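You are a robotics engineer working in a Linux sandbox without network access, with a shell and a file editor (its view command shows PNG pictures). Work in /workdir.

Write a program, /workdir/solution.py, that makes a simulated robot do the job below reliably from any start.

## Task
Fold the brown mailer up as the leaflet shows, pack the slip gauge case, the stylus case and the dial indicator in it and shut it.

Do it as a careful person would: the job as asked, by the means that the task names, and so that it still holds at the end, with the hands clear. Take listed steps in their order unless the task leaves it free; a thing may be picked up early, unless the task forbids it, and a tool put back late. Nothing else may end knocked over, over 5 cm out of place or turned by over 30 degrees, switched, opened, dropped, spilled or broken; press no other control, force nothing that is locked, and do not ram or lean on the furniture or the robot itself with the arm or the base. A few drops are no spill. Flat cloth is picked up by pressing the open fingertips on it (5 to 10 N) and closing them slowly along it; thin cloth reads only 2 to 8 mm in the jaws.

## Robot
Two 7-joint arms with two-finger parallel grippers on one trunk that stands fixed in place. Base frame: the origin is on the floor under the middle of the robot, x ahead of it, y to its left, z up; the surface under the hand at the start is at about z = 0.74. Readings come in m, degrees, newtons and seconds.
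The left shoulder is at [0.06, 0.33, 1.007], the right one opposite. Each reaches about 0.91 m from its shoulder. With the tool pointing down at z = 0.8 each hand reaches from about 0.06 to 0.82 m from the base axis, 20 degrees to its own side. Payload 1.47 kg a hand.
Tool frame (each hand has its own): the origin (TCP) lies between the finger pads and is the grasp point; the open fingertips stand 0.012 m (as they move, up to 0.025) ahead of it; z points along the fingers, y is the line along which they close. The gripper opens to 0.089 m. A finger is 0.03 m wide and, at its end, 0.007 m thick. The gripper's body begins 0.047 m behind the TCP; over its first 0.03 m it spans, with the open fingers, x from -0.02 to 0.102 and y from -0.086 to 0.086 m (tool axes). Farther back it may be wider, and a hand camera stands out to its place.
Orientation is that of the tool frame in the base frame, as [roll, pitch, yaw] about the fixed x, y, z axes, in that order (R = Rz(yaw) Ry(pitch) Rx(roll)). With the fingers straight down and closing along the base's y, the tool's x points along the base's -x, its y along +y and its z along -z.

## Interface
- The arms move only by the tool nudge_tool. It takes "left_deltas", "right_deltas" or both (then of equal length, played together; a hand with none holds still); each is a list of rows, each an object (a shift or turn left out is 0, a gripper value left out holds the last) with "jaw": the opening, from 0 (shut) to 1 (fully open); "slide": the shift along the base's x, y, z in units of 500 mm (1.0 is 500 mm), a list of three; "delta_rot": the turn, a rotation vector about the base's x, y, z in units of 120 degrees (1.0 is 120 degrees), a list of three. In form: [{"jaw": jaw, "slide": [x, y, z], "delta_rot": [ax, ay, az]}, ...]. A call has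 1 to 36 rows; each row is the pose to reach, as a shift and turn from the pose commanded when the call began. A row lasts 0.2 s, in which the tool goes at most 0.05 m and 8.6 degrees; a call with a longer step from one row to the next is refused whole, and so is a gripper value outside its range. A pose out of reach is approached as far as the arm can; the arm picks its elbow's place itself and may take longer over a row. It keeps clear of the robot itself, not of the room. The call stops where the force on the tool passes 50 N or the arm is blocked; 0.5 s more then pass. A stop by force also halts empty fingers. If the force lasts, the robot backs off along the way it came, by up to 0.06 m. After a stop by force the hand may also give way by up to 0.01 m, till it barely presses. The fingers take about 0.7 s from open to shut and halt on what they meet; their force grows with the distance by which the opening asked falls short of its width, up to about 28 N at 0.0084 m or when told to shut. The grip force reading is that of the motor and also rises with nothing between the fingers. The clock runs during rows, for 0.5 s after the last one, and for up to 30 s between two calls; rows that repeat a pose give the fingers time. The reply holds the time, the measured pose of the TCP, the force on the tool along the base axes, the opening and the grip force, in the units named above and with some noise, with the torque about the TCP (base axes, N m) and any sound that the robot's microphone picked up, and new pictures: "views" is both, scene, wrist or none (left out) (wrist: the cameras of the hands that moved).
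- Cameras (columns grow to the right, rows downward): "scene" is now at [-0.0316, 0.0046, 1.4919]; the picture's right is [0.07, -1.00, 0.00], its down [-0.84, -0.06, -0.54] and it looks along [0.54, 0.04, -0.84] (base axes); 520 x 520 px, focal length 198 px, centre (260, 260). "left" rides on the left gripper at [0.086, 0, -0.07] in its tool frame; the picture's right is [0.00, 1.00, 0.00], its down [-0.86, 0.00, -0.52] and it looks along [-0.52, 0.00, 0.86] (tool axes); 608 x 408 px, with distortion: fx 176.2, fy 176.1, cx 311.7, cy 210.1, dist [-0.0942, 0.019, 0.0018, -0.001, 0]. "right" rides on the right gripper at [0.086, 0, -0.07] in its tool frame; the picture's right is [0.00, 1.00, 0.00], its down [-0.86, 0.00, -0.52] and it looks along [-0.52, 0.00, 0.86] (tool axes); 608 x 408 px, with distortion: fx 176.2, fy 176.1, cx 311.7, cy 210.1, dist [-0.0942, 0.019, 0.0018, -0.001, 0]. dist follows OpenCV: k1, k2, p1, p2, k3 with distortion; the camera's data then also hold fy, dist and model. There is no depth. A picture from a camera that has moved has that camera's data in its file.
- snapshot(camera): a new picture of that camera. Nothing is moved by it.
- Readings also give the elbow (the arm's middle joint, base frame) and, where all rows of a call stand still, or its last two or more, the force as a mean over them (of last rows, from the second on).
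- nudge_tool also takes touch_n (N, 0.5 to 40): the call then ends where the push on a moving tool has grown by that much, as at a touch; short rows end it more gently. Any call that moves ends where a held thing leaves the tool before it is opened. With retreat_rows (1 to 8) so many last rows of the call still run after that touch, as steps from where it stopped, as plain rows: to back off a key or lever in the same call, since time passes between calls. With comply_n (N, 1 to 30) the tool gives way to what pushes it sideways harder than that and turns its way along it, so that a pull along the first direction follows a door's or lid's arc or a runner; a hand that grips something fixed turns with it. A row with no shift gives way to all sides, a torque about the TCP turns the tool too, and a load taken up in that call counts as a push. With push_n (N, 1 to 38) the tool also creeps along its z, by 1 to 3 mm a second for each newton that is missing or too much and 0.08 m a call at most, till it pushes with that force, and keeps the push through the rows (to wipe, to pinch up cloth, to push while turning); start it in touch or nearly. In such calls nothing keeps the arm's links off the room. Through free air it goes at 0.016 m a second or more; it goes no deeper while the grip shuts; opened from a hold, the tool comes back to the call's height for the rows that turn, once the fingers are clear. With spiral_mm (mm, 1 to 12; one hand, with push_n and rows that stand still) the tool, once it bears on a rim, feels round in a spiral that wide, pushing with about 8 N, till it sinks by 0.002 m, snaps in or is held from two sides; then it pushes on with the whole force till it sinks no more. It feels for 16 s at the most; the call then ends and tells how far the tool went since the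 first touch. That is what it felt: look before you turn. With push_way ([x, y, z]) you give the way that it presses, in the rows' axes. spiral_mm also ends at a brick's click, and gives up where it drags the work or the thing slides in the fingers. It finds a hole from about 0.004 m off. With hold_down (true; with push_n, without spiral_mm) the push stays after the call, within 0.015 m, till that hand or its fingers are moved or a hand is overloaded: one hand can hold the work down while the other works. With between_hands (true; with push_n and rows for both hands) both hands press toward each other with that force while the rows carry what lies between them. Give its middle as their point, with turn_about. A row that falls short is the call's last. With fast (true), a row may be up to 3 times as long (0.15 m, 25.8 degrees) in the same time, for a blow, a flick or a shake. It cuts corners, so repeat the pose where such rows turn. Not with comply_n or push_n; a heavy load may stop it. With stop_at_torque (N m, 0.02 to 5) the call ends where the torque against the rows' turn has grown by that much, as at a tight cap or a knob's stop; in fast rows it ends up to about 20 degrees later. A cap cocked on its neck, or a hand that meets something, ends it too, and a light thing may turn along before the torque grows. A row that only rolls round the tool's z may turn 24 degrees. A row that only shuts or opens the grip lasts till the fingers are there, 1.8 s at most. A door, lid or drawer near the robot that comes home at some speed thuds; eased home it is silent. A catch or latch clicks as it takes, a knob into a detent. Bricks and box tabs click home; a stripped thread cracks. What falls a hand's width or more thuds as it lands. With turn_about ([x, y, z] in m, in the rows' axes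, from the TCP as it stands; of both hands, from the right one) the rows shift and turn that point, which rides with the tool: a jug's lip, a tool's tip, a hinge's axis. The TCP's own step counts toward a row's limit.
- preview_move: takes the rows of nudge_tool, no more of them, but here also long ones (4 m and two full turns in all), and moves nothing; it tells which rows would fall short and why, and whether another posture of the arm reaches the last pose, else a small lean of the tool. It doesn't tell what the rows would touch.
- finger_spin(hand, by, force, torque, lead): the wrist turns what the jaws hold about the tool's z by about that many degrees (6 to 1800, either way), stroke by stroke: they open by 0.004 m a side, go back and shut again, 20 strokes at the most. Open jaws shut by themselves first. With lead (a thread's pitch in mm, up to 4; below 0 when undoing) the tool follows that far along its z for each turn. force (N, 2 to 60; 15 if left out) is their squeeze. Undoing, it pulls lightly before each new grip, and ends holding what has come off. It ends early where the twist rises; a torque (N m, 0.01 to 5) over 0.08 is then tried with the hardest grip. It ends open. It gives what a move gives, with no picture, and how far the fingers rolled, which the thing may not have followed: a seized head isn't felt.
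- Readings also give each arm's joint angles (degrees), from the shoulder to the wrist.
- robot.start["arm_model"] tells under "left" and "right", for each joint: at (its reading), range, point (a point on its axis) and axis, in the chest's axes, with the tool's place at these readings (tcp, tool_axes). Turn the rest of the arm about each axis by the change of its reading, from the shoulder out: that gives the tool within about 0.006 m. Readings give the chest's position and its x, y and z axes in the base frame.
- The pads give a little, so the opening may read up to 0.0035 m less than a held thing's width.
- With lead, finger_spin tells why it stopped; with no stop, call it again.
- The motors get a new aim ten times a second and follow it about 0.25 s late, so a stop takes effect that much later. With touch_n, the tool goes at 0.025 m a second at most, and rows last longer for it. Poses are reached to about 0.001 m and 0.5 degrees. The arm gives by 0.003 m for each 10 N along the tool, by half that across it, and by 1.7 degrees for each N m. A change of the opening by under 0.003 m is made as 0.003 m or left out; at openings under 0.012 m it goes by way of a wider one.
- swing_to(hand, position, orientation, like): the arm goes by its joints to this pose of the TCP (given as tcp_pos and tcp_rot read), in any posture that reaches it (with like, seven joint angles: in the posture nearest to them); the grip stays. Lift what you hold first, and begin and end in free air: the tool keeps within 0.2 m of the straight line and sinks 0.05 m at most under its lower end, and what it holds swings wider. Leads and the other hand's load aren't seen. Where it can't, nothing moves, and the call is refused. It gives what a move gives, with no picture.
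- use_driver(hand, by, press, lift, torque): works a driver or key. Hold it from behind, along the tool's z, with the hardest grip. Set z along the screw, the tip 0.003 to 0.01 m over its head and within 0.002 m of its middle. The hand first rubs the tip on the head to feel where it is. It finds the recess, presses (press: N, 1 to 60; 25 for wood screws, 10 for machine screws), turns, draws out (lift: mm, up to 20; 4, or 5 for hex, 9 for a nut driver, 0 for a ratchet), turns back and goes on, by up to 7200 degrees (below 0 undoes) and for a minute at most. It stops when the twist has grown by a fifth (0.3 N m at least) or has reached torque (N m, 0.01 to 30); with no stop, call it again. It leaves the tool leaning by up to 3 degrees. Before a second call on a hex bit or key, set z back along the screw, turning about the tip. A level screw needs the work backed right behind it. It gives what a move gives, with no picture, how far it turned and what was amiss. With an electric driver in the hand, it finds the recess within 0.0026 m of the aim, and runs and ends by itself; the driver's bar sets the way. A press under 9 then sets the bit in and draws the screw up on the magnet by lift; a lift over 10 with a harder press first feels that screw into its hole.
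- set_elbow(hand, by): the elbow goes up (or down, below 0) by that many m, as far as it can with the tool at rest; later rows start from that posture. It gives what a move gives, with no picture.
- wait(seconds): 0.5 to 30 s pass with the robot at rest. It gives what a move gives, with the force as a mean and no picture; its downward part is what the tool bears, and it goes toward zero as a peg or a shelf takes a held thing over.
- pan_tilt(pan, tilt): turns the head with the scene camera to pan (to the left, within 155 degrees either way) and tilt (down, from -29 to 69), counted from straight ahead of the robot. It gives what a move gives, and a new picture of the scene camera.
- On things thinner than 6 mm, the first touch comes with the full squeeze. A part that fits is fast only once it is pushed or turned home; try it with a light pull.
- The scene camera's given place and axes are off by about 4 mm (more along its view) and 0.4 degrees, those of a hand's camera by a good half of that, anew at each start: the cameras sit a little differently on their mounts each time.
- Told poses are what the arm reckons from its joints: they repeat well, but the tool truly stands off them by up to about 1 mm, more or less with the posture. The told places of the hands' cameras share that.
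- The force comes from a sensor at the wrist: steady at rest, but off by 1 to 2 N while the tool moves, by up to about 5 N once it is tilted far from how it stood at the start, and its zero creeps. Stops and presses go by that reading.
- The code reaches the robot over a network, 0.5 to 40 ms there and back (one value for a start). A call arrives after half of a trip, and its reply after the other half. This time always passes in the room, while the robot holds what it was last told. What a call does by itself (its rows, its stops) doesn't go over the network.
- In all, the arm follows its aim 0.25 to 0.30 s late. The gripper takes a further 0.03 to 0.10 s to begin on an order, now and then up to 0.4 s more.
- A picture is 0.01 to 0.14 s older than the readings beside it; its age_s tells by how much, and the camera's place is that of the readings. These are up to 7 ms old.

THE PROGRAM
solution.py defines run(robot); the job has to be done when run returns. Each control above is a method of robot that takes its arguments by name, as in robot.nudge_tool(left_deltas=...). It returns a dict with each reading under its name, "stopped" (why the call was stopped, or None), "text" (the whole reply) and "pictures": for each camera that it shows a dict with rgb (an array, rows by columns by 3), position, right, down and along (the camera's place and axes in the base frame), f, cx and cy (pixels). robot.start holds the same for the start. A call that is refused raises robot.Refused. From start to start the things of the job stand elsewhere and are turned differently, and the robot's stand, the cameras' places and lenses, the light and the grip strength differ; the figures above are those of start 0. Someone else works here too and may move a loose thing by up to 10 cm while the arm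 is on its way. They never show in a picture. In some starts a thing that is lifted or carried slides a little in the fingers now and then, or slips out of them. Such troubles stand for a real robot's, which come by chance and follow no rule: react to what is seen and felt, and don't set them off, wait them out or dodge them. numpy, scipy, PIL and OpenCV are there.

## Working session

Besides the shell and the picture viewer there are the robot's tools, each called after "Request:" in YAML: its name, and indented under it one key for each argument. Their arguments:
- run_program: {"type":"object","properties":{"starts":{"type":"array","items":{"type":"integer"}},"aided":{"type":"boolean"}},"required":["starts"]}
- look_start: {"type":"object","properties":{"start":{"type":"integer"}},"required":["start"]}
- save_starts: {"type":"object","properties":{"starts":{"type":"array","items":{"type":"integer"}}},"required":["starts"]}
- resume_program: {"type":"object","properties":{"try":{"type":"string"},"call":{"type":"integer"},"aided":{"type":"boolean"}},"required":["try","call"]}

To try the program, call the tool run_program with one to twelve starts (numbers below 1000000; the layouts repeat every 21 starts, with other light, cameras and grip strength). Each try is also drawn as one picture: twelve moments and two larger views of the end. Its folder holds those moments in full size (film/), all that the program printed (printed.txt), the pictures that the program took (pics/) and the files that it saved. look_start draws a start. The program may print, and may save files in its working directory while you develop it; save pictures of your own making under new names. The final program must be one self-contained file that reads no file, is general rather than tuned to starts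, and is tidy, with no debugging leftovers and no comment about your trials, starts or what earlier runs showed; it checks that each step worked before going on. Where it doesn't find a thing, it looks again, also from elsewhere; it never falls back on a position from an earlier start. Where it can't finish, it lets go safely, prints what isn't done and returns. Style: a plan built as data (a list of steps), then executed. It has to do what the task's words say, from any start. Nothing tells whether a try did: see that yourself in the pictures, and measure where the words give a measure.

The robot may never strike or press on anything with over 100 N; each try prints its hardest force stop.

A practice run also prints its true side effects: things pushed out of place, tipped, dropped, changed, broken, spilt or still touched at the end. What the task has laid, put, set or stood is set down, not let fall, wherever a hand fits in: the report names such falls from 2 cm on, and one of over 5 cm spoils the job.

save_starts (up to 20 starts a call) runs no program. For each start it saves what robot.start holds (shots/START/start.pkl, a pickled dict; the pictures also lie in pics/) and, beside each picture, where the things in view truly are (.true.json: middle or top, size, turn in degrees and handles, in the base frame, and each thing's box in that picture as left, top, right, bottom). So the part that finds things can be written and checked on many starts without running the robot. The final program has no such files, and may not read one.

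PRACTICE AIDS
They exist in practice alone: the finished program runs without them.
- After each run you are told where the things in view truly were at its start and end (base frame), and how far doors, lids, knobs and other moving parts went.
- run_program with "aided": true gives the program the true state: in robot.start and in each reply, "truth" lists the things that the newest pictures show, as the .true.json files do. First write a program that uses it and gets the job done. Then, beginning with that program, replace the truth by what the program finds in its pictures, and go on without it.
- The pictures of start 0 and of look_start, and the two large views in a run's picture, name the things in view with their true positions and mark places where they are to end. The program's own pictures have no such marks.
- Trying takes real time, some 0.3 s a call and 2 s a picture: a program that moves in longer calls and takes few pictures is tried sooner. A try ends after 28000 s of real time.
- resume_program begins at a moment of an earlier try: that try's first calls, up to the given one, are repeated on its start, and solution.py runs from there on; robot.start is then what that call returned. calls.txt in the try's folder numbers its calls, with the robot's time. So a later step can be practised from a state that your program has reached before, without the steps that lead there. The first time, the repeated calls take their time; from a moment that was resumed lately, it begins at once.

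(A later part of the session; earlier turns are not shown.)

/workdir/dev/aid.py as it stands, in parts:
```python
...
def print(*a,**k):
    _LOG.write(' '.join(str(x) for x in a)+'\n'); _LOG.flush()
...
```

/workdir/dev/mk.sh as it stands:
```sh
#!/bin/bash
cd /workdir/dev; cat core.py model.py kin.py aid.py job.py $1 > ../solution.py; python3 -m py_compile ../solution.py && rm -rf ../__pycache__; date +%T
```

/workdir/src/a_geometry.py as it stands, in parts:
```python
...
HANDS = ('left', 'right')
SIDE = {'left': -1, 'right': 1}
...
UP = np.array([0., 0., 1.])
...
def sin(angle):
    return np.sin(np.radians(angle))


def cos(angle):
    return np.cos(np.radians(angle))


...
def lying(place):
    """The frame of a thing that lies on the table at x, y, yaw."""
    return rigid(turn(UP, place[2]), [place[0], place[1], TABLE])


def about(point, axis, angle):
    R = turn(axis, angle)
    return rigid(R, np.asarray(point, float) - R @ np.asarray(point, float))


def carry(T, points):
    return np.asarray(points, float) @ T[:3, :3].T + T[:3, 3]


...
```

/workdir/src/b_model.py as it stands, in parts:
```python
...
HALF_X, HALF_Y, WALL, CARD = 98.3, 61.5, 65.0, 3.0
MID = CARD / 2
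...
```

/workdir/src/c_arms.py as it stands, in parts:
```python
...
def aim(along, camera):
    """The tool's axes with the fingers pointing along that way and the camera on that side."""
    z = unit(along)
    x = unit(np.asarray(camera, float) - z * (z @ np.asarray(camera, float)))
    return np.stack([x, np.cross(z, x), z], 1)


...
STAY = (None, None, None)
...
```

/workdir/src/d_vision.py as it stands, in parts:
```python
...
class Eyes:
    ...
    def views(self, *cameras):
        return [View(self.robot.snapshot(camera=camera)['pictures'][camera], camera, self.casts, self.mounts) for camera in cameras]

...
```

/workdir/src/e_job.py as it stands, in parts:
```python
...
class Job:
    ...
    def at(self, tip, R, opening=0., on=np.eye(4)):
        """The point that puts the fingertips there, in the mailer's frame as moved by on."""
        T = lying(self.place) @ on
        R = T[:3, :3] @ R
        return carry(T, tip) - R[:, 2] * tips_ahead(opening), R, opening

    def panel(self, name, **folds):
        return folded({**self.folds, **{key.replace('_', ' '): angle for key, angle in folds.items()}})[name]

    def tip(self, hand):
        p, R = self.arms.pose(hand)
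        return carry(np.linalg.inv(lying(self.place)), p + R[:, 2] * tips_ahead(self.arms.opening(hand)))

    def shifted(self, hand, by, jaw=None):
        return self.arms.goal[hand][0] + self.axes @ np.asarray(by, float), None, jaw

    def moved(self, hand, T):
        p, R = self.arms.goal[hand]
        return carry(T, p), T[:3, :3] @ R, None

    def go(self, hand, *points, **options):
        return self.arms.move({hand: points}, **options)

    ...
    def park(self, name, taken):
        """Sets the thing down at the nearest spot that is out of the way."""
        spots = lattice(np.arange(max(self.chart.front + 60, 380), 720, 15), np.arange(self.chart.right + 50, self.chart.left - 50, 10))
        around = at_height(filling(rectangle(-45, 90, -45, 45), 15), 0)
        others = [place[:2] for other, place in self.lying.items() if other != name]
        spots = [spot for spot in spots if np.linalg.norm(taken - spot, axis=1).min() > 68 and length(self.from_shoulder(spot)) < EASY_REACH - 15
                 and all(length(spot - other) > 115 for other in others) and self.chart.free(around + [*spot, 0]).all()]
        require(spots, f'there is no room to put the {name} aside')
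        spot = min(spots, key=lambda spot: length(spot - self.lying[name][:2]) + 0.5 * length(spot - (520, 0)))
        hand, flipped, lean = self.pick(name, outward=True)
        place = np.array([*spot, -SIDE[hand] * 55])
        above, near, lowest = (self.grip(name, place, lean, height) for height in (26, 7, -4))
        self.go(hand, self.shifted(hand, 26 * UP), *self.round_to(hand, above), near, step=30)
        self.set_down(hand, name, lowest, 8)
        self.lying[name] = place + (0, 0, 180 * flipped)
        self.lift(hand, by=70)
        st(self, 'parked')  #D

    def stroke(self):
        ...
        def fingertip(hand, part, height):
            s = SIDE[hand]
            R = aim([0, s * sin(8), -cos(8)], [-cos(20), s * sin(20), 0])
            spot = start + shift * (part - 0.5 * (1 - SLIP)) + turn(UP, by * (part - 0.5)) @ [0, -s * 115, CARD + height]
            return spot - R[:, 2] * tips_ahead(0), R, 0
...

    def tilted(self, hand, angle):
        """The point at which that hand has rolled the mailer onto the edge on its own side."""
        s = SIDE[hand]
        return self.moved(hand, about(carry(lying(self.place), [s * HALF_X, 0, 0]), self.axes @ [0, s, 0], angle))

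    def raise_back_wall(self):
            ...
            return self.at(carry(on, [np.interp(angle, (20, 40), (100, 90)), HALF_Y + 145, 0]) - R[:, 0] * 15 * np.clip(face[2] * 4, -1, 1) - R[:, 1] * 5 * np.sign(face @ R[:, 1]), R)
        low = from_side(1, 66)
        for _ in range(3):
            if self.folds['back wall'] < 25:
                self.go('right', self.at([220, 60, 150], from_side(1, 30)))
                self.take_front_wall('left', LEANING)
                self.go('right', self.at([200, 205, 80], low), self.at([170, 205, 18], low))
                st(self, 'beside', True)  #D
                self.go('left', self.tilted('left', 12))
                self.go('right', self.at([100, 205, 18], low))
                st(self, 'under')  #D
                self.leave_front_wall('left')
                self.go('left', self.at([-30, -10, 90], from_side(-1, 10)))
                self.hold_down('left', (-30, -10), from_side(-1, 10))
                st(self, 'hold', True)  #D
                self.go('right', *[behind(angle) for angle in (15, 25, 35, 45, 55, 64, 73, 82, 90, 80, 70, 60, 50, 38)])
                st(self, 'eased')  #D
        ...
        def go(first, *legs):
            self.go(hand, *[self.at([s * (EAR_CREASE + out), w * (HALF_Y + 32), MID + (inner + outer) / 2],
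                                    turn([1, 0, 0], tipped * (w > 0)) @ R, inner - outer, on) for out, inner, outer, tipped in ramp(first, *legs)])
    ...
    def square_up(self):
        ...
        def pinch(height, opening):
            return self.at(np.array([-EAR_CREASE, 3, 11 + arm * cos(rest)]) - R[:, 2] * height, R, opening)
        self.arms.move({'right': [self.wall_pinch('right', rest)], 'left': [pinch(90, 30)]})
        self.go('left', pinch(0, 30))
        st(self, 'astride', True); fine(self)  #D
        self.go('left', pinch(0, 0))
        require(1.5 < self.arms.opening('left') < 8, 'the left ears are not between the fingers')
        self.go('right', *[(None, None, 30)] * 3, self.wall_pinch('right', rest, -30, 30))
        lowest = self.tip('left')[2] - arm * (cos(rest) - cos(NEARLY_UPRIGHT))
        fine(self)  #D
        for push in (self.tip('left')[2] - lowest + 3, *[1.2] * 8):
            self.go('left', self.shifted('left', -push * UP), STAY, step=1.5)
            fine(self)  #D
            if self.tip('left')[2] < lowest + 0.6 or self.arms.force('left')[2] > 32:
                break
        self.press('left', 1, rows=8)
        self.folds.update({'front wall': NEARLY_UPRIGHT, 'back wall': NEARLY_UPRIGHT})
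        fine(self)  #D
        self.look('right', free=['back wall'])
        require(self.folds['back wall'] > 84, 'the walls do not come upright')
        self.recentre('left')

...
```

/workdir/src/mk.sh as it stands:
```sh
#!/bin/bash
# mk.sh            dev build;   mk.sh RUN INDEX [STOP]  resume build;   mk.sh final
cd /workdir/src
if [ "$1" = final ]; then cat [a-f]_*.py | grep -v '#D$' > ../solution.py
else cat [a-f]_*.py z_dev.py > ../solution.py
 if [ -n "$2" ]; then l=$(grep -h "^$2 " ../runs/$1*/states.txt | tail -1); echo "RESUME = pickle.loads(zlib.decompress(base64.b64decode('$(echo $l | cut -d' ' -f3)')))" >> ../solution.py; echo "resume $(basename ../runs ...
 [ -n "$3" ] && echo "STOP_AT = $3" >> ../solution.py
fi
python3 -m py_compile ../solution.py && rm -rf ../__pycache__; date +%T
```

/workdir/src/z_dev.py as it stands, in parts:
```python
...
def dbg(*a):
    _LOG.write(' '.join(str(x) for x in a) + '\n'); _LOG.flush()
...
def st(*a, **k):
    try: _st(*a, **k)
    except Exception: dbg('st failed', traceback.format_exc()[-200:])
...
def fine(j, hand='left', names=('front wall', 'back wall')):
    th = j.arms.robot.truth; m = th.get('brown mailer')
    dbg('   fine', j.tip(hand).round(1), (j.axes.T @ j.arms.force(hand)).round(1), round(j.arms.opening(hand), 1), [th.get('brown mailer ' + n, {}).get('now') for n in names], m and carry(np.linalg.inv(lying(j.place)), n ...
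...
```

View /tmp/o.png

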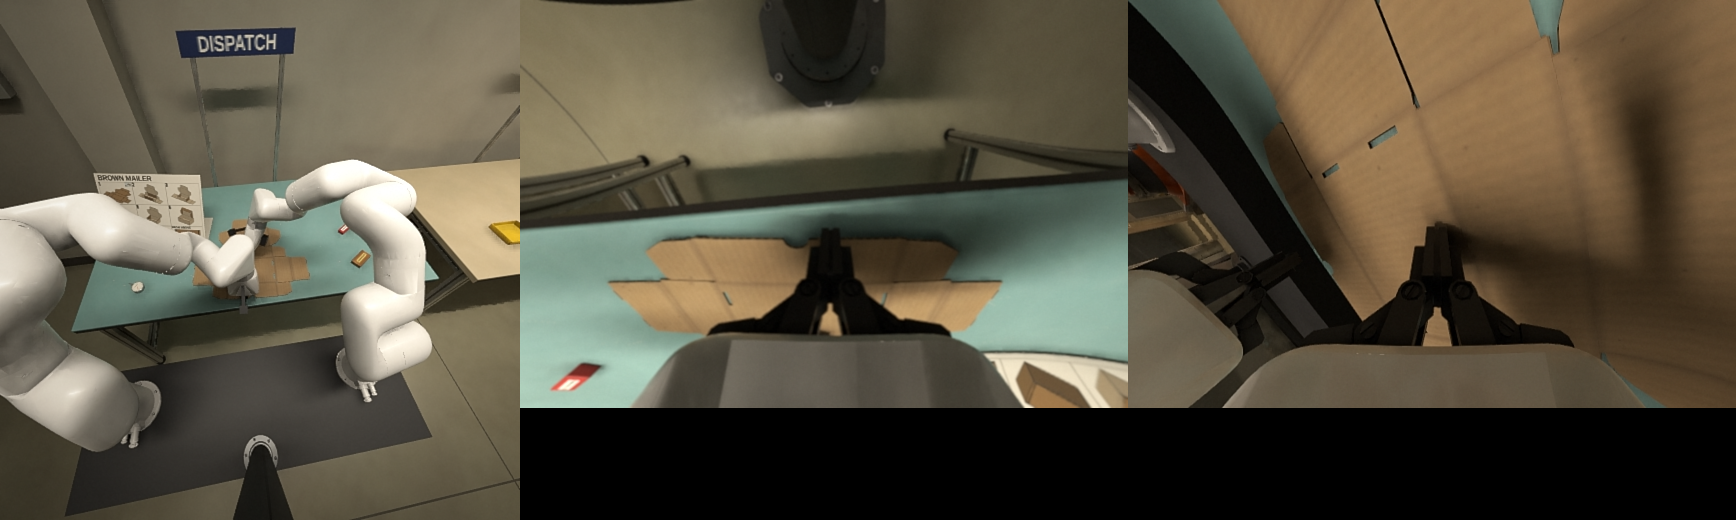

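```bash
cd /workdir; python3 dev/sum.py 046_start34 3 | grep -E '^(3) '| sed 's/q\[[^]]*\]//g' | cut -c1-200; grep -h -E '^(push|arc) ' runs/04[5-7]*/log.txt | awk '{print $1,$3,$4,$5,$6}' | paste - - | cut -c1-200 | head -50
```

```text
3 ready t102 L(-29,-150,50)F(0,0,0)w0 R(-15,43,50)F(0,0,0)w0 B(-1,-0,1;0)  
3 push t110 L(-30,-136,0)F(-1,-12,6)w0 R(-16,49,5)F(3,1,22)w0 B(-2,5,1;0)  
3 arc t115 L(-30,-73,44)F(0,0,0)w0 R(-16,53,5)F(1,5,21)w0 B(-3,11,1;-1) fw=7 
3 over t120 L(-31,-43,31)F(-0,0,0)w0 R(-15,42,5)F(2,4,22)w0 B(-2,0,1;-1) fw=7 
3   astray right [ -1.2   0.1 -14.2] 0.4 0.4 122.6
3   fit 6 [468.7 -52.8 -96.2   4. ] [0.3 0.6 0.1 1.3] 532 19
3 looked t126 P(468.7,-52.8,-96.2) front wall~4 B(0.2,-0.7,1.0;0) fw=7 
3 ready t130 L(-29,-150,51)F(0,0,0)w0 R(-15,42,51)F(0,0,1)w0 B(0,-1,1;0) fw=7 
3 push t138 L(-30,-136,0)F(-2,-11,5)w0 R(-16,48,4)F(1,0,21)w0 B(-1,5,1;0)  
3 arc t143 L(-29,-84,55)F(-0,-4,2)w0 R(-16,50,4)F(1,3,22)w0 B(-1,8,1;0) fw=77 
3 over t148 L(-30,-43,32)F(-1,-3,3)w0 R(-15,42,4)F(1,3,22)w0 B(0,0,1;0) fw=135 
3   astray right [ -2.   -1.  -14.1] 0.4 0.6 150.9
3   fit 6 [474.5 -53.4 -96.5  66.5] [0.6 0.8 0.1 0.6] 508 12
3 looked t154 P(474.5,-53.4,-96.5) front wall~67 B(-0.3,-0.6,2.0;0) fw=67 
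push L(-30,-138,-0)F(-2,-11,5)w0 R(-16,47,4)F(3,0,22)w0 B(-0,4,1;-0) 	arc L(-30,-90,62)F(-2,-5,6)w0 R(-16,52,4)F(2,5,22)w0 B(-1,9,1;-1) fw=69
push L(-31,-135,-1)F(-2,-11,4)w0 R(-16,49,4)F(2,2,20)w0 B(-2,7,2;-0) 	arc L(-30,-86,60)F(-0,0,0)w0 R(-16,52,5)F(1,5,22)w0 B(-2,10,1;-0) fw=29
push L(-31,-138,0)F(-2,-12,6)w0 R(-16,48,4)F(2,-0,20)w0 B(-2,4,1;0) 	arc L(-30,-76,45)F(0,0,-0)w0 R(-15,53,5)F(1,5,22)w0 B(-2,11,1;-1) fw=8
push L(-30,-136,0)F(-1,-11,5)w0 R(-16,48,4)F(2,-0,21)w0 B(-1,5,1;0) 	arc L(-29,-84,53)F(1,-3,-1)w0 R(-16,50,4)F(1,1,21)w0 B(-1,7,1;0) fw=78
push L(-29,-136,0)F(-1,-10,4)w0 R(-16,48,4)F(2,1,21)w0 B(-0,5,1;-0) 	arc L(-29,-68,40)F(0,0,0)w0 R(-15,51,4)F(2,4,22)w0 B(-1,11,1;-1) fw=5
push L(-31,-135,-0)F(-1,-11,4)w0 R(-16,48,4)F(2,-0,22)w0 B(-1,7,1;-0) 	arc L(-29,-84,56)F(1,-4,2)w0 R(-16,50,4)F(0,4,21)w0 B(-1,9,1;-0) fw=77
push L(-30,-135,0)F(-2,-12,6)w0 R(-16,48,4)F(2,0,22)w0 B(-1,6,1;-1) 	arc L(-30,-86,60)F(-0,-0,0)w0 R(-15,52,4)F(1,5,22)w0 B(-1,11,1;-1) fw=30
push L(-31,-135,-0)F(-2,-11,2)w0 R(-16,48,5)F(2,-0,21)w0 B(-2,6,1;-1) 	arc L(-29,-88,62)F(1,0,0)w0 R(-15,52,5)F(2,4,21)w0 B(-2,10,1;-1) fw=41
push L(-30,-135,0)F(-2,-11,5)w0 R(-16,48,4)F(2,1,22)w0 B(-1,6,1;-0) 	arc L(-30,-87,60)F(0,0,0)w0 R(-16,52,4)F(1,6,21)w0 B(-1,10,1;-1) fw=29
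push L(-30,-136,0)F(-1,-12,6)w0 R(-16,49,5)F(3,1,22)w0 B(-2,5,1;0) 	arc L(-30,-73,44)F(0,0,0)w0 R(-16,53,5)F(1,5,21)w0 B(-3,11,1;-1) fw=7
push L(-30,-136,0)F(-2,-11,5)w0 R(-16,48,4)F(1,0,21)w0 B(-1,5,1;0) 	arc L(-29,-84,55)F(-0,-4,2)w0 R(-16,50,4)F(1,3,22)w0 B(-1,8,1;0) fw=77
push L(-32,-137,-2)F(-1,-10,1)w0 R(-16,49,5)F(3,2,21)w0 B(-3,4,2;0) fw=-3	arc L(-31,-89,60)F(0,0,0)w0 R(-16,52,5)F(2,6,21)w0 B(-3,7,1;-1) fw=29
push L(-29,-136,0)F(-2,-11,8)w0 R(-16,47,4)F(2,-1,21)w0 B(-1,5,1;0) 	arc L(-29,-87,60)F(-0,-0,1)w0 R(-16,51,4)F(2,3,23)w0 B(-1,10,1;-1) fw=27
push L(-30,-136,0)F(-1,-12,5)w0 R(-16,49,4)F(2,0,21)w0 B(-2,6,1;0) 	arc L(-29,-87,60)F(0,-0,-0)w0 R(-16,53,4)F(2,4,23)w0 B(-2,10,1;-1) fw=28
push L(-30,-137,1)F(-1,-11,5)w0 R(-16,48,5)F(2,1,21)w0 B(-2,4,1;-0) 	arc L(-30,-89,63)F(-3,-6,6)w0 R(-16,53,5)F(1,6,21)w0 B(-2,9,1;-0) fw=70
push L(-31,-136,0)F(-1,-11,5)w0 R(-16,49,4)F(2,0,21)w0 B(-1,5,1;0) 	arc L(-30,-89,62)F(-1,-6,6)w0 R(-16,53,4)F(1,5,21)w0 B(-1,10,1;-1) fw=68
push L(-29,-136,0)F(-3,-11,4)w0 R(-17,49,4)F(2,1,20)w0 B(-2,6,1;-0) 	arc L(-29,-88,60)F(-1,0,-0)w0 R(-17,52,4)F(1,5,22)w0 B(-2,10,1;-1) fw=29
push L(-31,-135,0)F(-1,-10,2)w0 R(-16,49,4)F(2,1,22)w0 B(-1,6,1;-0) 	arc L(-30,-87,62)F(-2,-5,6)w0 R(-16,52,5)F(1,6,22)w0 B(-0,10,1;-1) fw=70
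push L(-29,-138,1)F(-2,-12,8)w0 R(-16,48,4)F(2,0,21)w0 B(-3,4,1;0) 	arc L(-30,-90,62)F(-3,-6,7)w0 R(-16,53,4)F(1,6,21)w0 B(-2,10,1;-1) fw=68
push L(-30,-138,0)F(-2,-12,6)w0 R(-16,47,4)F(2,1,20)w0 B(-1,3,1;-0) 	push L(-30,-137,0)F(-2,-12,6)w0 R(-16,47,5)F(2,1,20)w0 B(0,5,1;0) 
arc L(-30,-88,59)F(-0,0,0)w0 R(-15,51,5)F(2,5,22)w0 B(-1,9,1;-1) fw=30	push L(-30,-134,0)F(-2,-11,5)w0 R(-16,49,3)F(1,2,20)w0 B(-0,8,1;-0) 
arc L(-30,-84,60)F(0,0,-0)w0 R(-16,53,4)F(1,6,22)w0 B(-0,12,1;-1) fw=29	push L(-30,-137,0)F(-2,-11,6)w0 R(-16,47,5)F(2,0,20)w0 B(-2,3,1;-0) 
arc L(-30,-90,62)F(-3,-6,7)w0 R(-16,52,5)F(2,5,21)w0 B(-3,9,1;-1) fw=68	
```

View /workdir/runs/047_start34/film/10_132s.png

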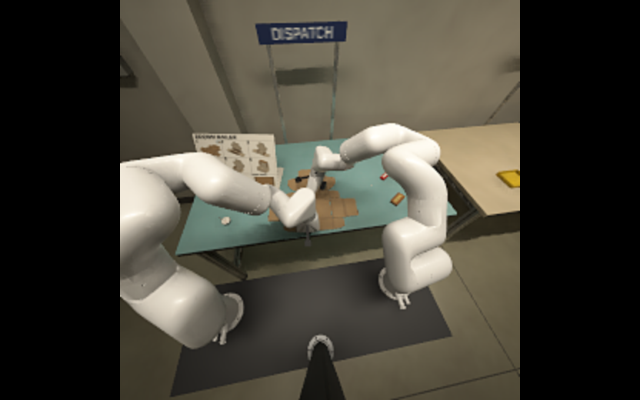

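```bash
cd /workdir; for d in runs/046* runs/047*; do python3 - $d <<'E'
import sys,re
L=open(sys.argv[1]+'/log.txt').read().split('\n'); on=False; out=[]; g=''
for l in L:
    if l.startswith('=='): on=l.split()[1]=='8'
    if re.match(r'^\d\.\d \d',l): g=l.split()[1]
    if on and l.startswith('   fine'):
        v=re.findall(r'\[([^]]*)\]',l); p=[float(x) for x in v[0].split()]; F=[float(x) for x in v[1].split()]
        out.append(f"({p[0]:.0f},{p[2]:.0f})F{F[0]:.0f},{F[1]:.0f},{F[2]:.0f}[{v[2].replace(' ','')}]")
if out: print(sys.argv[1][5:],g,' '.join(out[1:4]),'..',len(out),' '.join(out[-2:]))
E
done
```

```text
046_start21  (-95,26)F0,0,0[76.1,70.6] (-94,16)F-2,-4,13[84.9,78.5] (-94,16)F-1,-4,13[85.7,79.3] .. 6 (-94,13)F-2,-4,12[87.9,81.5] (-95,13)F-0,1,2[88.0,81.6]
046_start22  (-96,30)F-0,0,0[71.2,73.7] (-93,18)F-0,-3,14[81.5,84.2] (-93,16)F-0,-3,13[82.5,85.1] .. 8 (-93,11)F0,0,11[87.9,90.1] (-96,11)F-0,-0,1[87.9,90.2]
046_start27 6.1 (-95,30)F0,0,-0[71.2,74.0] (-92,18)F-0,-2,13[80.9,84.2] (-92,16)F-0,-2,13[82.6,85.7] .. 7 (-93,12)F-0,-1,11[86.5,89.5] (-94,13)F-0,-0,1[86.5,89.5]
046_start31 5.9 (-95,31)F-0,-0,0[70.9,73.5] (-93,16)F-1,-2,12[85.1,85.4] (-93,14)F-1,-1,12[86.9,87.2] .. 7 (-93,12)F-1,-1,11[89.5,89.7] (-96,11)F0,-0,1[89.6,89.8]
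046_start38 16.7 (-95,29)F0,-0,0[73.6,73.7] (-94,15)F0,-2,9[85.7,85.8] (-93,13)F0,-1,8[87.2,87.2] .. 5 (-93,13)F0,-1,8[87.2,87.2] (-96,13)F1,0,0[87.2,87.3]
046_start46 4.2 (-95,32)F0,-1,4[68.7,73.7] (-95,14)F-1,-1,10[85.8,88.7] (-95,13)F-1,-1,10[87.4,90.2] .. 5 (-95,13)F-1,-1,10[87.4,90.2] (-95,13)F0,-0,1[87.3,90.2]
047_start11 4.9 (-95,30)F-0,-0,0[71.0,73.8] (-93,18)F-2,-4,14[81.7,84.3] (-93,16)F-2,-4,13[83.2,85.7] .. 7 (-93,14)F-2,-3,13[86.1,88.3] (-95,13)F-1,-1,1[86.2,88.5]
047_start12 10.2 (-94,32)F0,0,0[70.1,73.5] (-85,25)F6,-5,24[75.3,79.4] (-84,25)F6,-5,25[75.8,80.3] .. 12 (-80,19)F8,-6,32[79.7,86.2] (-95,20)F-1,-0,2[77.0,84.8]
047_start2 6.6 (-95,30)F-1,0,0[70.3,74.3] (-92,18)F-2,-3,14[81.8,84.2] (-93,17)F-2,-2,14[82.5,84.7] .. 8 (-94,12)F-2,-2,11[87.5,89.2] (-95,12)F-0,-0,1[87.7,89.5]
047_start21 22.3 (-95,30)F0,0,0[71.3,74.0] (-94,16)F-1,-4,13[84.0,85.2] (-94,15)F-2,-4,12[84.7,85.8] .. 7 (-94,13)F-1,-2,11[87.5,88.4] (-95,13)F-0,-0,1[87.4,88.4]
047_start3 4.3 (-95,30)F-0,-0,-0[71.0,74.4] (-93,17)F-1,-3,13[83.0,84.8] (-93,15)F-1,-1,12[84.6,86.3] .. 7 (-94,12)F-0,-1,10[88.1,89.5] (-95,12)F-0,1,0[88.3,89.8]
047_start7 9.0 (-95,31)F-0,-0,0[70.6,73.3] (-93,19)F-0,-3,15[81.6,82.0] (-93,19)F-1,-4,16[81.9,82.3] .. 8 (-93,13)F-1,-3,14[87.7,87.8] (-95,13)F0,0,1[87.8,87.9]
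047_start8 4.3 (-95,28)F0,1,-0[73.1,76.0] (-87,23)F2,-8,24[77.5,80.4] (-94,18)F-3,-2,14[82.3,85.1] .. 9 (-93,12)F-1,0,13[88.0,90.5] (-95,12)F0,2,2[88.3,90.7]
```

```bash
cd /workdir; python3 dev/sum.py 047_start13 0 1 | cut -c1-200 | head -24; python3 dev/sum.py 047_start5 0 1 | cut -c1-220 | head -40
```

```text
## 047_start13
0 SWING left elbow up [  16.  -20.    1.  120.    0.   80. -148.] [  15.6  -19.8    1.2  119.8    0.5   80.1 -148.6] 3.1 None
0 SWING right elbow up [  16.  -20.    1.  120.    0.   80. -148.] [  13.8  -20.2    2.7  120.2    0.7   79.8 -148.5] 10.6 None
0   fit 5 [ 446.7  -79.3 -111.9] [0.8 0.7 0.2] 379 17
0 surveyed t12 P(446.7,-79.3,-111.9)  B(2.0,-3.1,1.0;-0)  
0   items {'slip': array([ 453., -428.,   73.]), 'styl': array([ 656., -334.,  -11.]), 'dial': array([438., 214.,  99.])}
0 site [475. -60. -90.] 324 0
1   hover slip gauge case [ 453. -428.   73.] [ 450.2 -433.3   70.3] [ 448. -427.   70.] [ -7.   0.  -7. 141.   1.  38. -87.]
1 gripped t26 L(-268,-136,318)F(-0,0,-0)w89 R(327,136,0)F(0,0,0)w44 B(2,-3,1;-0)  
1 set t30 L(-268,-136,318)F(-0,0,-0)w89 R(403,177,1)F(0,1,0)w44 B(2,-3,1;-0)  
1 parked t32 L(-268,-136,318)F(-0,-0,-0)w89 R(405,176,72)F(-0,0,0)w52 B(2,-3,1;-0)  
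1   fit 1 [ 448.2  -79.7 -112.1] [0.4 0.6 0.2] 464 18
1 seen t35 P(448.2,-79.7,-112.1)  B(2.2,-4.7,1.0;0)  
1   items {'slip': array([ 461., -513.,  -59.]), 'styl': array([ 652., -335.,   -7.]), 'dial': array([438., 214., 102.])}
1   hover slip gauge case [ 461. -513.  -59.] [ 462.3 -518.   -55.3] [ 457. -515.  125.] [ -18.    4.   -5.  137.   -4.   36. -142.]
1 gripped t44 L(-296,-97,228)F(-0,-0,-0)w89 R(400,178,1)F(0,-0,0)w44 B(2,-5,1;0)  
1 set t47 L(-296,-97,228)F(0,-0,0)w89 R(404,176,1)F(0,0,0)w44 B(2,-5,1;0)  
1 parked t50 L(-295,-96,228)F(0,-0,-0)w89 R(404,176,72)F(-0,0,-0)w52 B(2,-5,1;0)  
1   fit 1 [ 448.3  -80.  -112.1] [0.4 0.6 0.2] 464 15
1 seen t53 P(448.3,-80.0,-112.1)  B(2.0,-4.9,1.0;0)  
1   items {'slip': array([ 461., -515.,  -59.]), 'styl': array([ 652., -336.,   -7.]), 'dial': array([438., 214., 102.])}
1   hover slip gauge case [ 461. -515.  -59.] [ 462.5 -519.   -56.1] [ 457. -516.  125.] [ -18.    5.   -6.  136.   -3.   36. -142.]
1 gripped t62 L(-297,-97,228)F(-0,-0,0)w89 R(401,179,2)F(-0,-0,0)w44 B(2,-5,1;0)  
1 set t65 L(-297,-97,228)F(-0,-0,0)w89 R(403,176,2)F(-0,0,0)w44 B(2,-5,1;0)  
## 047_start5
0 SWING left elbow up [  16.  -20.    1.  120.    0.   80. -148.] [  16.2  -20.     0.6  120.1    0.2   79.8 -148.3] 3.4 None
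0 SWING right elbow up [  16.  -20.    1.  120.    0.   80. -148.] [  15.8  -19.9    0.8  120.     0.6   79.9 -148.5] 4.8 None
0   fit 5 [532.7  62.  -71.7] [0.7 0.9 0.3] 355 5
0 surveyed t6 P(532.7,62.0,-71.7)  B(1.0,0.0,1.0;-0)  
0   items {'slip': array([ 454., -162.,   19.]), 'styl': array([380., -51.,  28.]), 'dial': array([639., 430., 330.])}
0 site [495. -10. -90.] 312 0
1   hover slip gauge case [ 454. -162.   19.] [ 453.2 -160.5   18.5] [ 455. -161. -162.] [  9.   2.  14. 141.  -1.  33.   5.]
1 gripped t20 L(-185,-58,318)F(-0,0,-0)w89 R(186,-145,2)F(-0,0,0)w44 B(1,0,1;-0)  
1 set t25 L(-185,-58,318)F(-0,-0,-0)w89 R(489,-228,2)F(-0,0,0)w44 B(1,0,1;-0)  
1 parked t28 L(-185,-57,318)F(-0,0,-0)w89 R(489,-228,73)F(0,0,-0)w52 B(1,0,1;-0)  
1   fit 1 [531.9  61.7 -71.7] [0.3 0.5 0.1] 536 10
1 seen t30 P(531.9,61.7,-71.7)  B(1.0,0.9,1.0;-0)  
1   items {'slip': array([ 470., -476.,  -57.]), 'styl': array([379., -52.,  28.]), 'dial': array([637., 430., 330.])}
1   hover stylus case [379. -52.  28.] [377.7 -51.2  26.3] [ 380.  -51. -154.] [-15.   1.  57. 142.  -3.  33.  16.]
1 gripped t40 L(-179,-6,228)F(-0,-0,0)w89 R(60,-183,2)F(0,0,1)w30 B(1,1,1;-0)  
1 set t45 L(-179,-6,228)F(-0,0,-0)w89 R(527,-112,2)F(-0,0,1)w30 B(1,1,1;-0)  
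1 parked t48 L(-179,-6,228)F(-0,0,0)w89 R(526,-112,73)F(0,0,0)w38 B(1,1,1;-0)  
1   fit 1 [531.7  61.  -71.7] [0.4 0.5 0.2] 535 9
1 seen t50 P(531.7,61.0,-71.7)  B(0.4,1.2,1.0;-0)  
1   items {'slip': array([ 470., -477.,  -57.]), 'styl': array([ 587., -471.,  -56.]), 'dial': array([770., 335.,  66.])}
1   hover dial indicator [770. 335.  66.] None [643. 429. -29.] [   8.   50.   -9.   66.    0.   62. -112.]
1 FAILED      for hand in HANDS})
1                     ^^^^^^^^^^^^^^^^^^^
1   File "solution.py", line 380, in move
1     self.arrive(hand, *rows[hand][:36][-1][:2], pushing='push_n' in options)
1     ~~~~~~~~~~~^^^^^^^^^^^^^^^^^^^^^^^^^^^^^^^^^^^^^^^^^^^^^^^^^^^^^^^^^^^^^
1   File "solution.py", line 398, in arrive
1     require(pushing or (miss < 20 + give and askew < 6), f'the {hand} hand fell short by {miss:.0f} mm and {askew:.0f} degrees')
1     ~~~~~~~^^^^^^^^^^^^^^^^^^^^^^^^^^^^^^^^^^^^^^^^^^^^^^^^^^^^^^^^^^^^^^^^^^^^^^^^^^^^^^^^^^^^^^^^^^^^^^^^^^^^^^^^^^^^^^^^^^^^^
1   File "solution.py", line 26, in require
1     raise Trouble(complaint)
1 <run_path>.Trouble: the left hand fell short by 351 mm and 51 degrees
1 
1 failed t57 L(-192,291,264)F(-0,0,-0)w89q[4,56,-8,26,-0,95,-114] R(257,-150,280)F(0,0,0)w89q[-93,27,119,117,-24,78,-131] B(0,1,1;-0)  
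1 END real 96
1 
moves  walls  errs 
```

```bash
cd /workdir; for d in runs/04[2-7]*; do [ -f $d/log.txt ] && echo "$(basename $d): $(grep -E '^(set|gripped) ' $d/log.txt | python3 -c "
import sys,re
o=[]
for l in sys.stdin:
    h=[m for m in re.findall(r'[LR]\(([^)]*)\)F\(([^)]*)\)w(\d+)',l) if int(m[2])<60]
    if h: o.append(l[0]+h[0][0].split(',')[2]+'/'+h[0][1].split(',')[2]+'w'+h[0][2])
print(' '.join(o))")"; done | grep -v ': $'; grep -l -i -E 'slipp' runs/*/log.txt runs/*/printed.txt
```

```text
043_start10: g91/0w0 s91/0w0 g91/0w0 s88/2w0
044_start10: g3/0w44 s6/-0w44 g3/0w30 s6/0w30 g3/0w45 s9/0w45
045_start13: g0/0w44 s0/0w44 g2/0w30 s2/0w30 g2/0w45 s2/-0w45
045_start18: g2/2w45 s2/0w45 g3/3w44 s3/0w44 g2/0w30 s2/0w30 g4/-0w44 s7/-0w44 g3/-0w30 s6/0w30 g3/0w45 g4/3w45 g3/0w45 s9/0w45
045_start4: g2/-0w45 s2/-0w45 g2/0w44 s2/-0w44 g2/0w30 s2/1w30 g3/0w44 s6/0w44 g3/0w30 s6/0w30 g4/1w45 s9/-1w45
046_start13: g0/0w44 s0/0w44 g1/0w44 s1/0w44 g2/0w44 s2/0w44 g1/-0w44 s1/-0w44 g2/0w30 s2/1w30 g1/-0w45 s1/-0w45 g1/0w30 s2/0w30
046_start21: g1/0w45 s1/0w45 g2/0w44 s2/-0w44 g2/0w30 s2/0w30
046_start22: g1/0w45 s1/0w45 g0/0w30 s3/0w30 g0/0w44 s0/0w44 g3/0w44 s6/0w44 g3/0w30 s6/0w30 g4/0w45 g3/3w45 s9/1w45
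046_start27: g1/0w44 s1/-0w44 g1/0w45 s1/0w45 g2/0w30 s2/0w30 g4/-0w44 s7/-1w44 g3/2w30 s7/-1w30 g3/0w45 s8/-0w45
046_start31: g2/0w45 s2/-0w45 g1/-0w0 g1/2w30 s1/0w30 g1/0w44 s1/-0w44 g3/-0w44 s6/-1w44 g3/-0w30 s6/0w30 g3/0w45 s9/0w45
046_start34: g1/0w44 s1/0w44 g2/0w30 s2/0w30 g1/0w45 s1/0w45
046_start38: g3/0w0 g2/2w30 s2/-0w30 g2/0w45 s1/0w45 g1/2w44 s1/-0w44 g4/2w44 s7/-1w44 g4/3w30 s7/0w30 g4/0w45 s9/0w45
046_start46: g2/0w45 s1/0w45 g1/0w44 s1/-0w44 g1/0w30 s2/0w30 g4/-0w44 s7/-1w44 g3/-1w30 s6/-1w30 g3/0w45 s9/1w45
047_start11: g1/0w44 s0/-0w44 g2/3w30 s2/0w30 g3/-0w45 s3/-0w44 g2/3w44 s2/-0w44 g3/0w44 s6/0w44 g3/0w30 s6/1w30 g4/-0w45 s9/0w45
047_start12: g2/3w44 s2/0w44 g2/0w30 s1/0w30
047_start13: g0/0w44 s1/0w44 g1/0w44 s1/0w44 g2/0w44 s2/0w44 g1/0w44 s1/0w44 g2/0w44 s2/-0w44 g2/0w44 s2/0w44 g2/0w44 s1/-1w44 g1/-0w44 s1/0w44 g2/0w44 s2/0w44 g2/0w44 s2/0w44 g2/0w44 s2/0w44 g1/0w44 s1/0w44 g1/0w44 s1/0w44 g2/0w44 s2/-0w44 g1/0w44 s2/-0w44 g2/0w44 s1/-0w44
047_start14: g4/0w44 s4/0w44 g1/-0w45 s1/1w45 g1/2w30 s1/0w30
047_start2: g1/0w30 s2/1w30 g1/0w45 s1/0w45 g2/2w44 s2/0w44 g3/0w44 s6/-0w44 g4/-0w30 s25/-0w30 g3/-0w45 s26/0w45
047_start21: g1/3w45 g2/-0w44 s2/-0w44 g1/0w30 s4/0w30 g4/0w44 s7/-0w44 g3/-0w30 g3/1w30 s9/0w30 g4/0w45 s9/0w45
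047_start3: g1/0w30 s1/-0w30 g2/0w44 s1/0w44 g2/0w45 g2/-0w45 s2/0w45 g4/-0w44 s6/-0w44 g3/-0w30 g3/0w30 s6/-0w30 g4/0w45 s9/-0w45
047_start34: g1/3w44 s0/0w44 g2/0w0 g2/1w30 s2/1w30 g1/0w45 s1/-0w45
047_start5: g2/0w44 s2/0w44 g2/1w30 s2/1w30
047_start7: g1/3w44 s1/0w44 g2/0w45 s2/0w45 g1/1w30 s1/0w30 g3/0w44 s6/-0w44 g3/0w30 s6/0w30 g3/3w45 s9/0w45
047_start8: g2/-0w45 s2/-0w45 g2/-0w44 s2/-0w44 g2/-0w30 s2/0w30 g3/-0w44 s6/-0w44 g3/-0w30 s6/-0w30 g4/-0w45 s10/0w45
047_start9: g1/0w45 s1/0w45 g2/0w44 s2/-0w44 g1/0w30 s1/0w30
```

```bash
cd /workdir; for r in 047_start21 047_start3 045_start18 046_start22; do echo "# $r"; grep -n -E -B1 -A3 'held thing' runs/$r/log.txt | grep -E 'gripped|STOP|hover|items|inside|set' | sed 's/q\[[^]]*\]//g; s/; the commanded.*//' | cut -c1-170 | head -24; done
```

```text
# 047_start21
146-gripped t374 L(-290,-39,200)F(0,0,0)w89 R(465,79,3)F(0,-0,-0)w30 B(0,-0,1;-0) lbe=90 lfe=90 lid=2 
147:STOP stopped in row 7 (right hand): the held thing left the tool
148-  items {'styl': array([ 552., -416.,  -57.])}
# 047_start3
24-gripped t60 L(-72,-363,2)F(-0,-0,0)w45 R(148,22,227)F(-0,0,0)w89 B(0,-1,1;0)  
25:STOP stopped in row 11 (left hand): the held thing left the tool
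28-  items {'slip': array([ 386., -539.,  -55.]), 'styl': array([ 472., -469.,  -57.]), 'dial': array([409., 403., 240.])}
161-gripped t413 L(-290,-39,200)F(0,-0,0)w89 R(460,-9,3)F(0,0,-0)w30 B(-0,-2,1;-0) lbe=90 lfe=90 lid=3 
162:STOP stopped in row 10 (right hand): the held thing left the tool
163-  items {'styl': array([ 454., -301.,    0.])}
186:STOP stopped in row 7 (left hand): the held thing left the tool
# 045_start18
178-gripped t492 L(-454,132,3)F(-0,0,0)w45 R(289,-37,200)F(-0,-0,-0)w89 B(-1,-0,1;0) rbe=90 rfe=90 
179:STOP stopped in row 14 (left hand): the held thing left the tool
180-  items {'dial': array([456., 227.,   9.])}
184-gripped t510 L(-240,-40,4)F(-1,-1,3)w45 R(290,-41,200)F(0,-0,0)w89 B(-2,-0,1;0) liw=89 lwt=90 
185:STOP stopped in row 5 (left hand): the held thing left the tool
186-  items {'dial': array([460., 233., 306.])}
# 046_start22
156-gripped t427 L(-451,-7,4)F(-0,-0,0)w45 R(290,-35,200)F(1,-0,0)w89 B(-0,-0,1;1) lfe=90 lid=3 rbe=90 rfe=90 
157:STOP stopped in row 7 (left hand): the held thing left the tool
158-  items {'dial': array([489., 383., 234.])}
```

```bash
cd /workdir; ls runs/047_start8/pics | grep png | tail -14 | tr '\n' ' '; ls runs/047_start2/pics | grep png | tail -14 | tr '\n' ' '; python3 - <<'E'
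from PIL import Image
import glob
def last(run,idx): 
    f=sorted(glob.glob(f'/workdir/runs/{run}/pics/*.png')); return [f[i] for i in idx]
f=last('047_start8',[-11,-9,-7])+last('047_start2',[-14,-12,-10])
print(f)
ims=[Image.open(x).convert('RGB') for x in f]
o=Image.new('RGB',(608*3,408*2))
for k,i in enumerate(ims): o.paste(i,(608*(k%3),408*(k//3)))
o.save('/tmp/o.png')
E
```

```text
188_right.png 232_right.png 234_right.png 248_right.png 250_right.png 264_left.png 266_left.png 276_left.png 277_right.png 286_left.png 287_right.png 316_scene.png 317_left.png 318_right.png 248_right.png 250_right.png 265_left.png 267_left.png 277_left.png 278_right.png 287_left.png 288_right.png 317_scene.png 318_left.png 319_right.png 320_scene.png 321_left.png 322_right.png ['/workdir/runs/047_start8/pics/248_right.png', '/workdir/runs/047_start8/pics/264_left.png', '/workdir/runs/047_start8/pics/276_left.png', '/workdir/runs/047_start2/pics/248_right.png', '/workdir/runs/047_start2/pics/265_left.png', '/workdir/runs/047_start2/pics/277_left.png']
```

View /tmp/o.png

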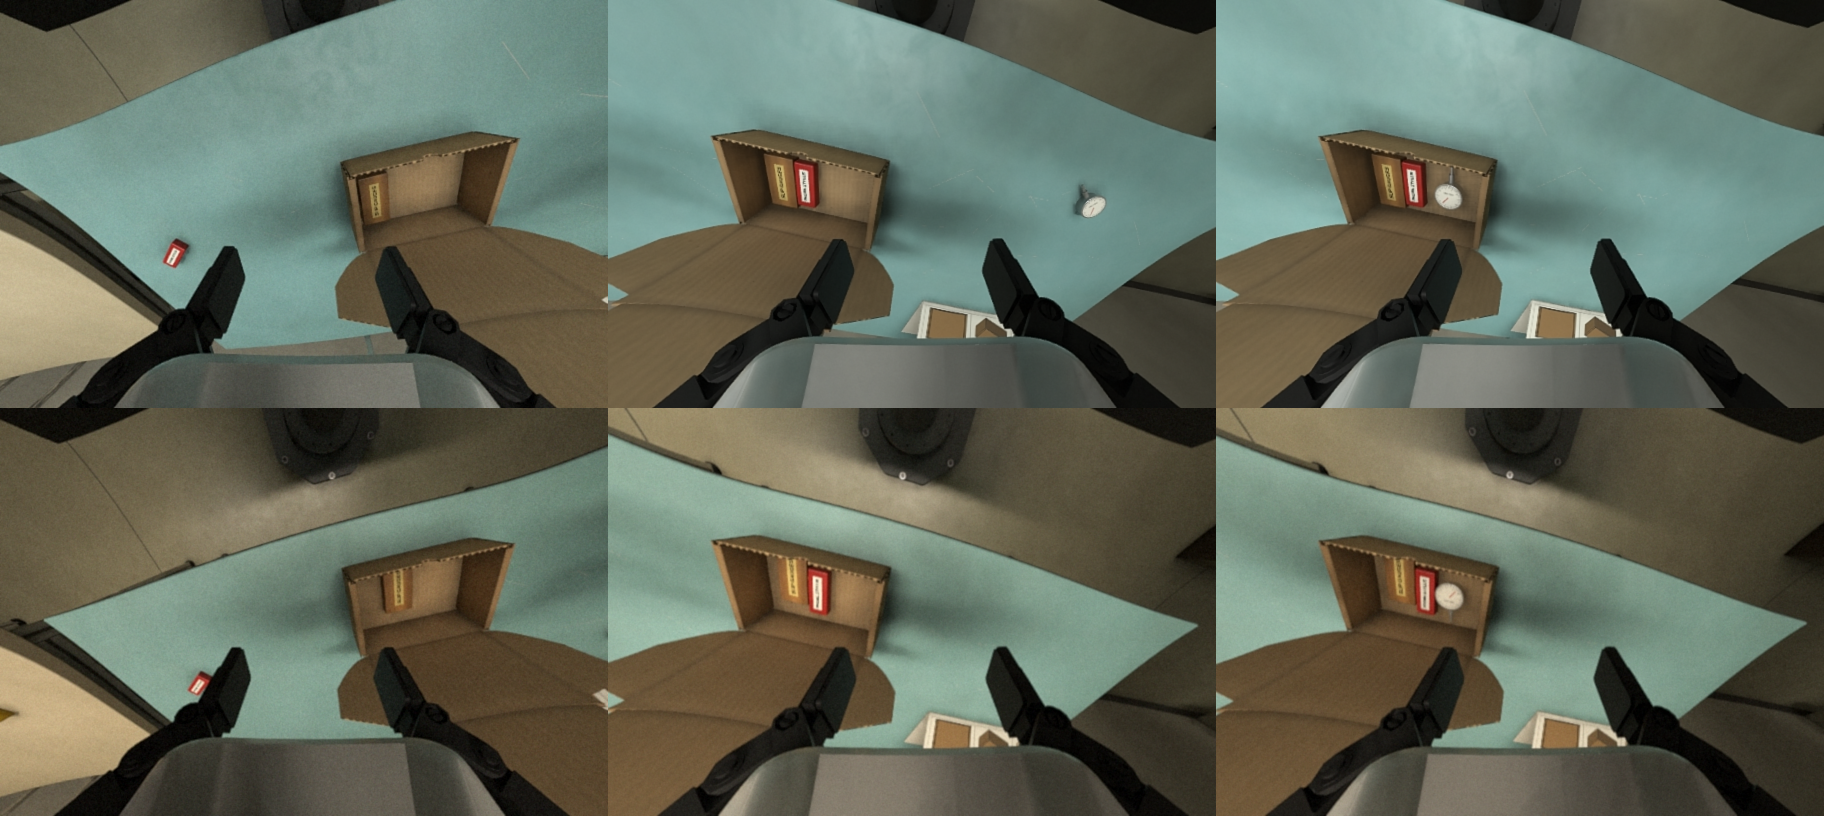

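```bash
cd /workdir/src; cp e_job.py /tmp/e_job_047.py; python3 - <<'E'
s=open('e_job.py').read()
def rep(a,b,n=1):
    global s
    assert s.count(a)==n,(a,s.count(a))
    s=s.replace(a,b)
# pinch places
rep('''        s = SIDE[hand]
        R = aim([s * sin(8), cos(8), 0], [-s, 0, 0])
        return self.at([s * 62, -HALF_Y - WALL + depth, MID], R, opening, self.panel('front wall', front_wall=angle))''',
'''        x, lean = {'left': (-35, -5), 'right': (62, 8)}[hand]
        R = aim([sin(lean), cos(lean), 0], [-SIDE[hand], 0, 0])
        return self.at([x, -HALF_Y - WALL + depth, MID], R, opening, self.panel('front wall', front_wall=angle))''')
rep('''    def tilted(self, hand, angle):
        """The point at which that hand has rolled the mailer onto the edge on its own side."""
        s = SIDE[hand]
        return self.moved(hand, about(carry(lying(self.place), [s * HALF_X, 0, 0]), self.axes @ [0, s, 0], angle))''',
'''    def tilted(self, hand, angle, crease=HALF_X):
        """The point at which that hand has rolled the mailer onto a crease on its own side."""
        s = SIDE[hand]
        return self.moved(hand, about(carry(lying(self.place), [s * crease, 0, 0]), self.axes @ [0, s, 0], angle))''')
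rep("self.tilted('left', 12))","self.tilted('left', 9, HALF_X + WALL))")
rep("np.linalg.norm(taken - spot, axis=1).min() > 68","np.linalg.norm(taken - spot, axis=1).min() > 78")
open('e_job.py','w').write(s)
E
cp e_job.py /tmp/e_keep.py
python3 - <<'E'
s=open('/workdir/src/e_job.py').read()
s=s.replace('''            self.go('left', self.shifted('left', -push * UP), STAY, step=1.5)
            fine(self)  #D
''','''            self.go('left', self.shifted('left', -push * UP), STAY, step=1.5)
            fine(self); st(self, 'x', True); dbg(self.arms.last['left_ft_torque'], self.arms.last['left_tcp_rot'], self.arms.last['left_gripper_force']); self.eyes.views(*HANDS) if push > 2 else 0  #D
''').replace("        lowest = self.tip('left')[2] - arm","        self.eyes.views(*HANDS); dbg(self.arms.last['left_ft_torque'], self.arms.last['left_tcp_rot'])\n        lowest = self.tip('left')[2] - arm")
open('/workdir/src/e_job.py','w').write(s)
E
./mk.sh 047_start12 8 9; cp /tmp/e_keep.py e_job.py
```

```text
resume 047_start12 call 175
14:02:32
```

Request:
resume_program:
  try: "047_start12"
  call: 175
  aided: true

```text
start 12: the program ran to its end; ended at 335 s after 26 calls; force stops 0; side effects: none; picture: runs/048_start12/film.png
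truly, at the start (base frame, m): brown mailer middle [0.588, 0.067, 0.741], turned 100.0 degrees; slip gauge case middle [0.625, -0.296, 0.749], turned 166.0 degrees; brown mailer inside top [0.584, 0.066, 0.743], turned 100.0 degrees; stylus case middle [0.482, -0.221, 0.748], turned 147.0 degrees; dial indicator middle [0.559, 0.422, 0.748], turned 74.0 degrees; brown mailer left lid wing middle [0.423, -0.075, 0.741], turned to 0.0 degrees (shut 90.0, open 0.0); brown mailer left back ear middle [0.518, -0.07, 0.741], turned to 0.0 degrees (shut 90.0, open 0.0); brown mailer lid middle [0.405, 0.034, 0.741], turned to -0.0 degrees (shut 90.0, open 0.0); brown mailer left wall top middle [0.618, -0.097, 0.741], turned to 0.0 degrees (shut 90.0, open 0.0); brown mailer left inner wall middle [0.624, -0.132, 0.741], turned to 0.0 degrees (shut 90.0, open 0.0); brown mailer left outer wall middle [0.611, -0.062, 0.741], turned to 0.0 degrees (shut 90.0, open 0.0); brown mailer back wall middle [0.496, 0.05, 0.741], turned to -0.0 degrees (shut 90.0, open 0.0); brown mailer tuck flap middle [0.317, 0.019, 0.741], turned to -0.0 degrees (shut 90.0, open 0.0); brown mailer right back ear middle [0.476, 0.171, 0.741], turned to 0.0 degrees (shut 90.0, open 0.0); brown mailer right lid wing middle [0.384, 0.144, 0.741], turned to 0.0 degrees (shut 90.0, open 0.0); brown mailer right outer wall middle [0.565, 0.196, 0.741], turned to 0.0 degrees (shut 90.0, open 0.0)
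truly, at the end (base frame, m): brown mailer middle [0.479, 0.003, 0.741], turned -99.0 degrees; slip gauge case middle [0.603, -0.474, 0.749], turned 125.0 degrees; brown mailer inside top [0.483, 0.002, 0.743], turned -99.0 degrees; stylus case middle [0.483, -0.473, 0.748], turned 125.0 degrees; dial indicator middle [0.559, 0.422, 0.748], turned 74.0 degrees; brown mailer left lid wing middle [0.582, 0.099, 0.865], turned to -1.3 degrees (shut 90.0, open 0.0); brown mailer left front ear middle [0.446, 0.102, 0.781], turned to 93.7 degrees (shut 90.0, open 0.0); brown mailer lid middle [0.564, -0.011, 0.864], turned to 2.8 degrees (shut 90.0, open 0.0); brown mailer tuck flap middle [0.579, -0.014, 0.951], turned to 0.0 degrees (shut 90.0, open 0.0); brown mailer left back ear middle [0.534, 0.088, 0.778], turned to 93.5 degrees (shut 90.0, open 0.0); brown mailer front wall middle [0.406, 0.014, 0.771], turned to 67.2 degrees (shut 90.0, open 0.0); brown mailer left outer wall middle [0.5, 0.132, 0.742], turned to 0.3 degrees (shut 90.0, open 0.0); brown mailer back wall middle [0.546, -0.008, 0.773], turned to 77.3 degrees (shut 90.0, open 0.0); brown mailer left wall top middle [0.505, 0.167, 0.742], turned to -0.7 degrees (shut 90.0, open 0.0); brown mailer left inner wall middle [0.511, 0.202, 0.742], turned to 0.6 degrees (shut 90.0, open 0.0); brown mailer right front ear middle [0.416, -0.082, 0.781], turned to 93.4 degrees (shut 90.0, open 0.0)
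truly, parts that move: brown mailer left lid wing turns from 90 (shut) to 0 (open) degrees: 0 at the start, -4.8 to 1.2 on the way, -1.3 at the end; brown mailer left back ear turns from 90 (shut) to 0 (open) degrees: 0 at the start, -6.1 to 172 on the way, 93.5 at the end; brown mailer lid turns from 90 (shut) to 0 (open) degrees: -0 at the start, -2.8 to 8.1 on the way, 2.8 at the end; brown mailer left wall top turns from 90 (shut) to 0 (open) degrees: 0 at the start, -0.7 to 4.7 on the way, -0.7 at the end; brown mailer left inner wall turns from 90 (shut) to 0 (open) degrees: 0 at the start, 0 to 0.9 on the way, 0.6 at the end; brown mailer left outer wall turns from 90 (shut) to 0 (open) degrees: 0 at the start, -0.3 to 2.2 on the way, 0.3 at the end; brown mailer back wall turns from 90 (shut) to 0 (open) degrees: -0 at the start, -0.6 to 90.1 on the way, 77.3 at the end; brown mailer tuck flap turns from 90 (shut) to 0 (open) degrees: -0 at the start, -0 to 0.1 on the way, 0 at the end
Could not set the walls square: the walls do not come upright.
Not done: set the walls square; roll the right wall over its ears; click the right tabs home; take hold of the right wall; let go of the left ears; roll the left wall over its ears; click the left tabs home; let go of the right wall; bring the elbows up; pack the slip gauge case; pack the stylus case; pack the dial indicator; fold the wings in; take hold of the tuck flap; fold the tuck flap; shut the lid.
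```

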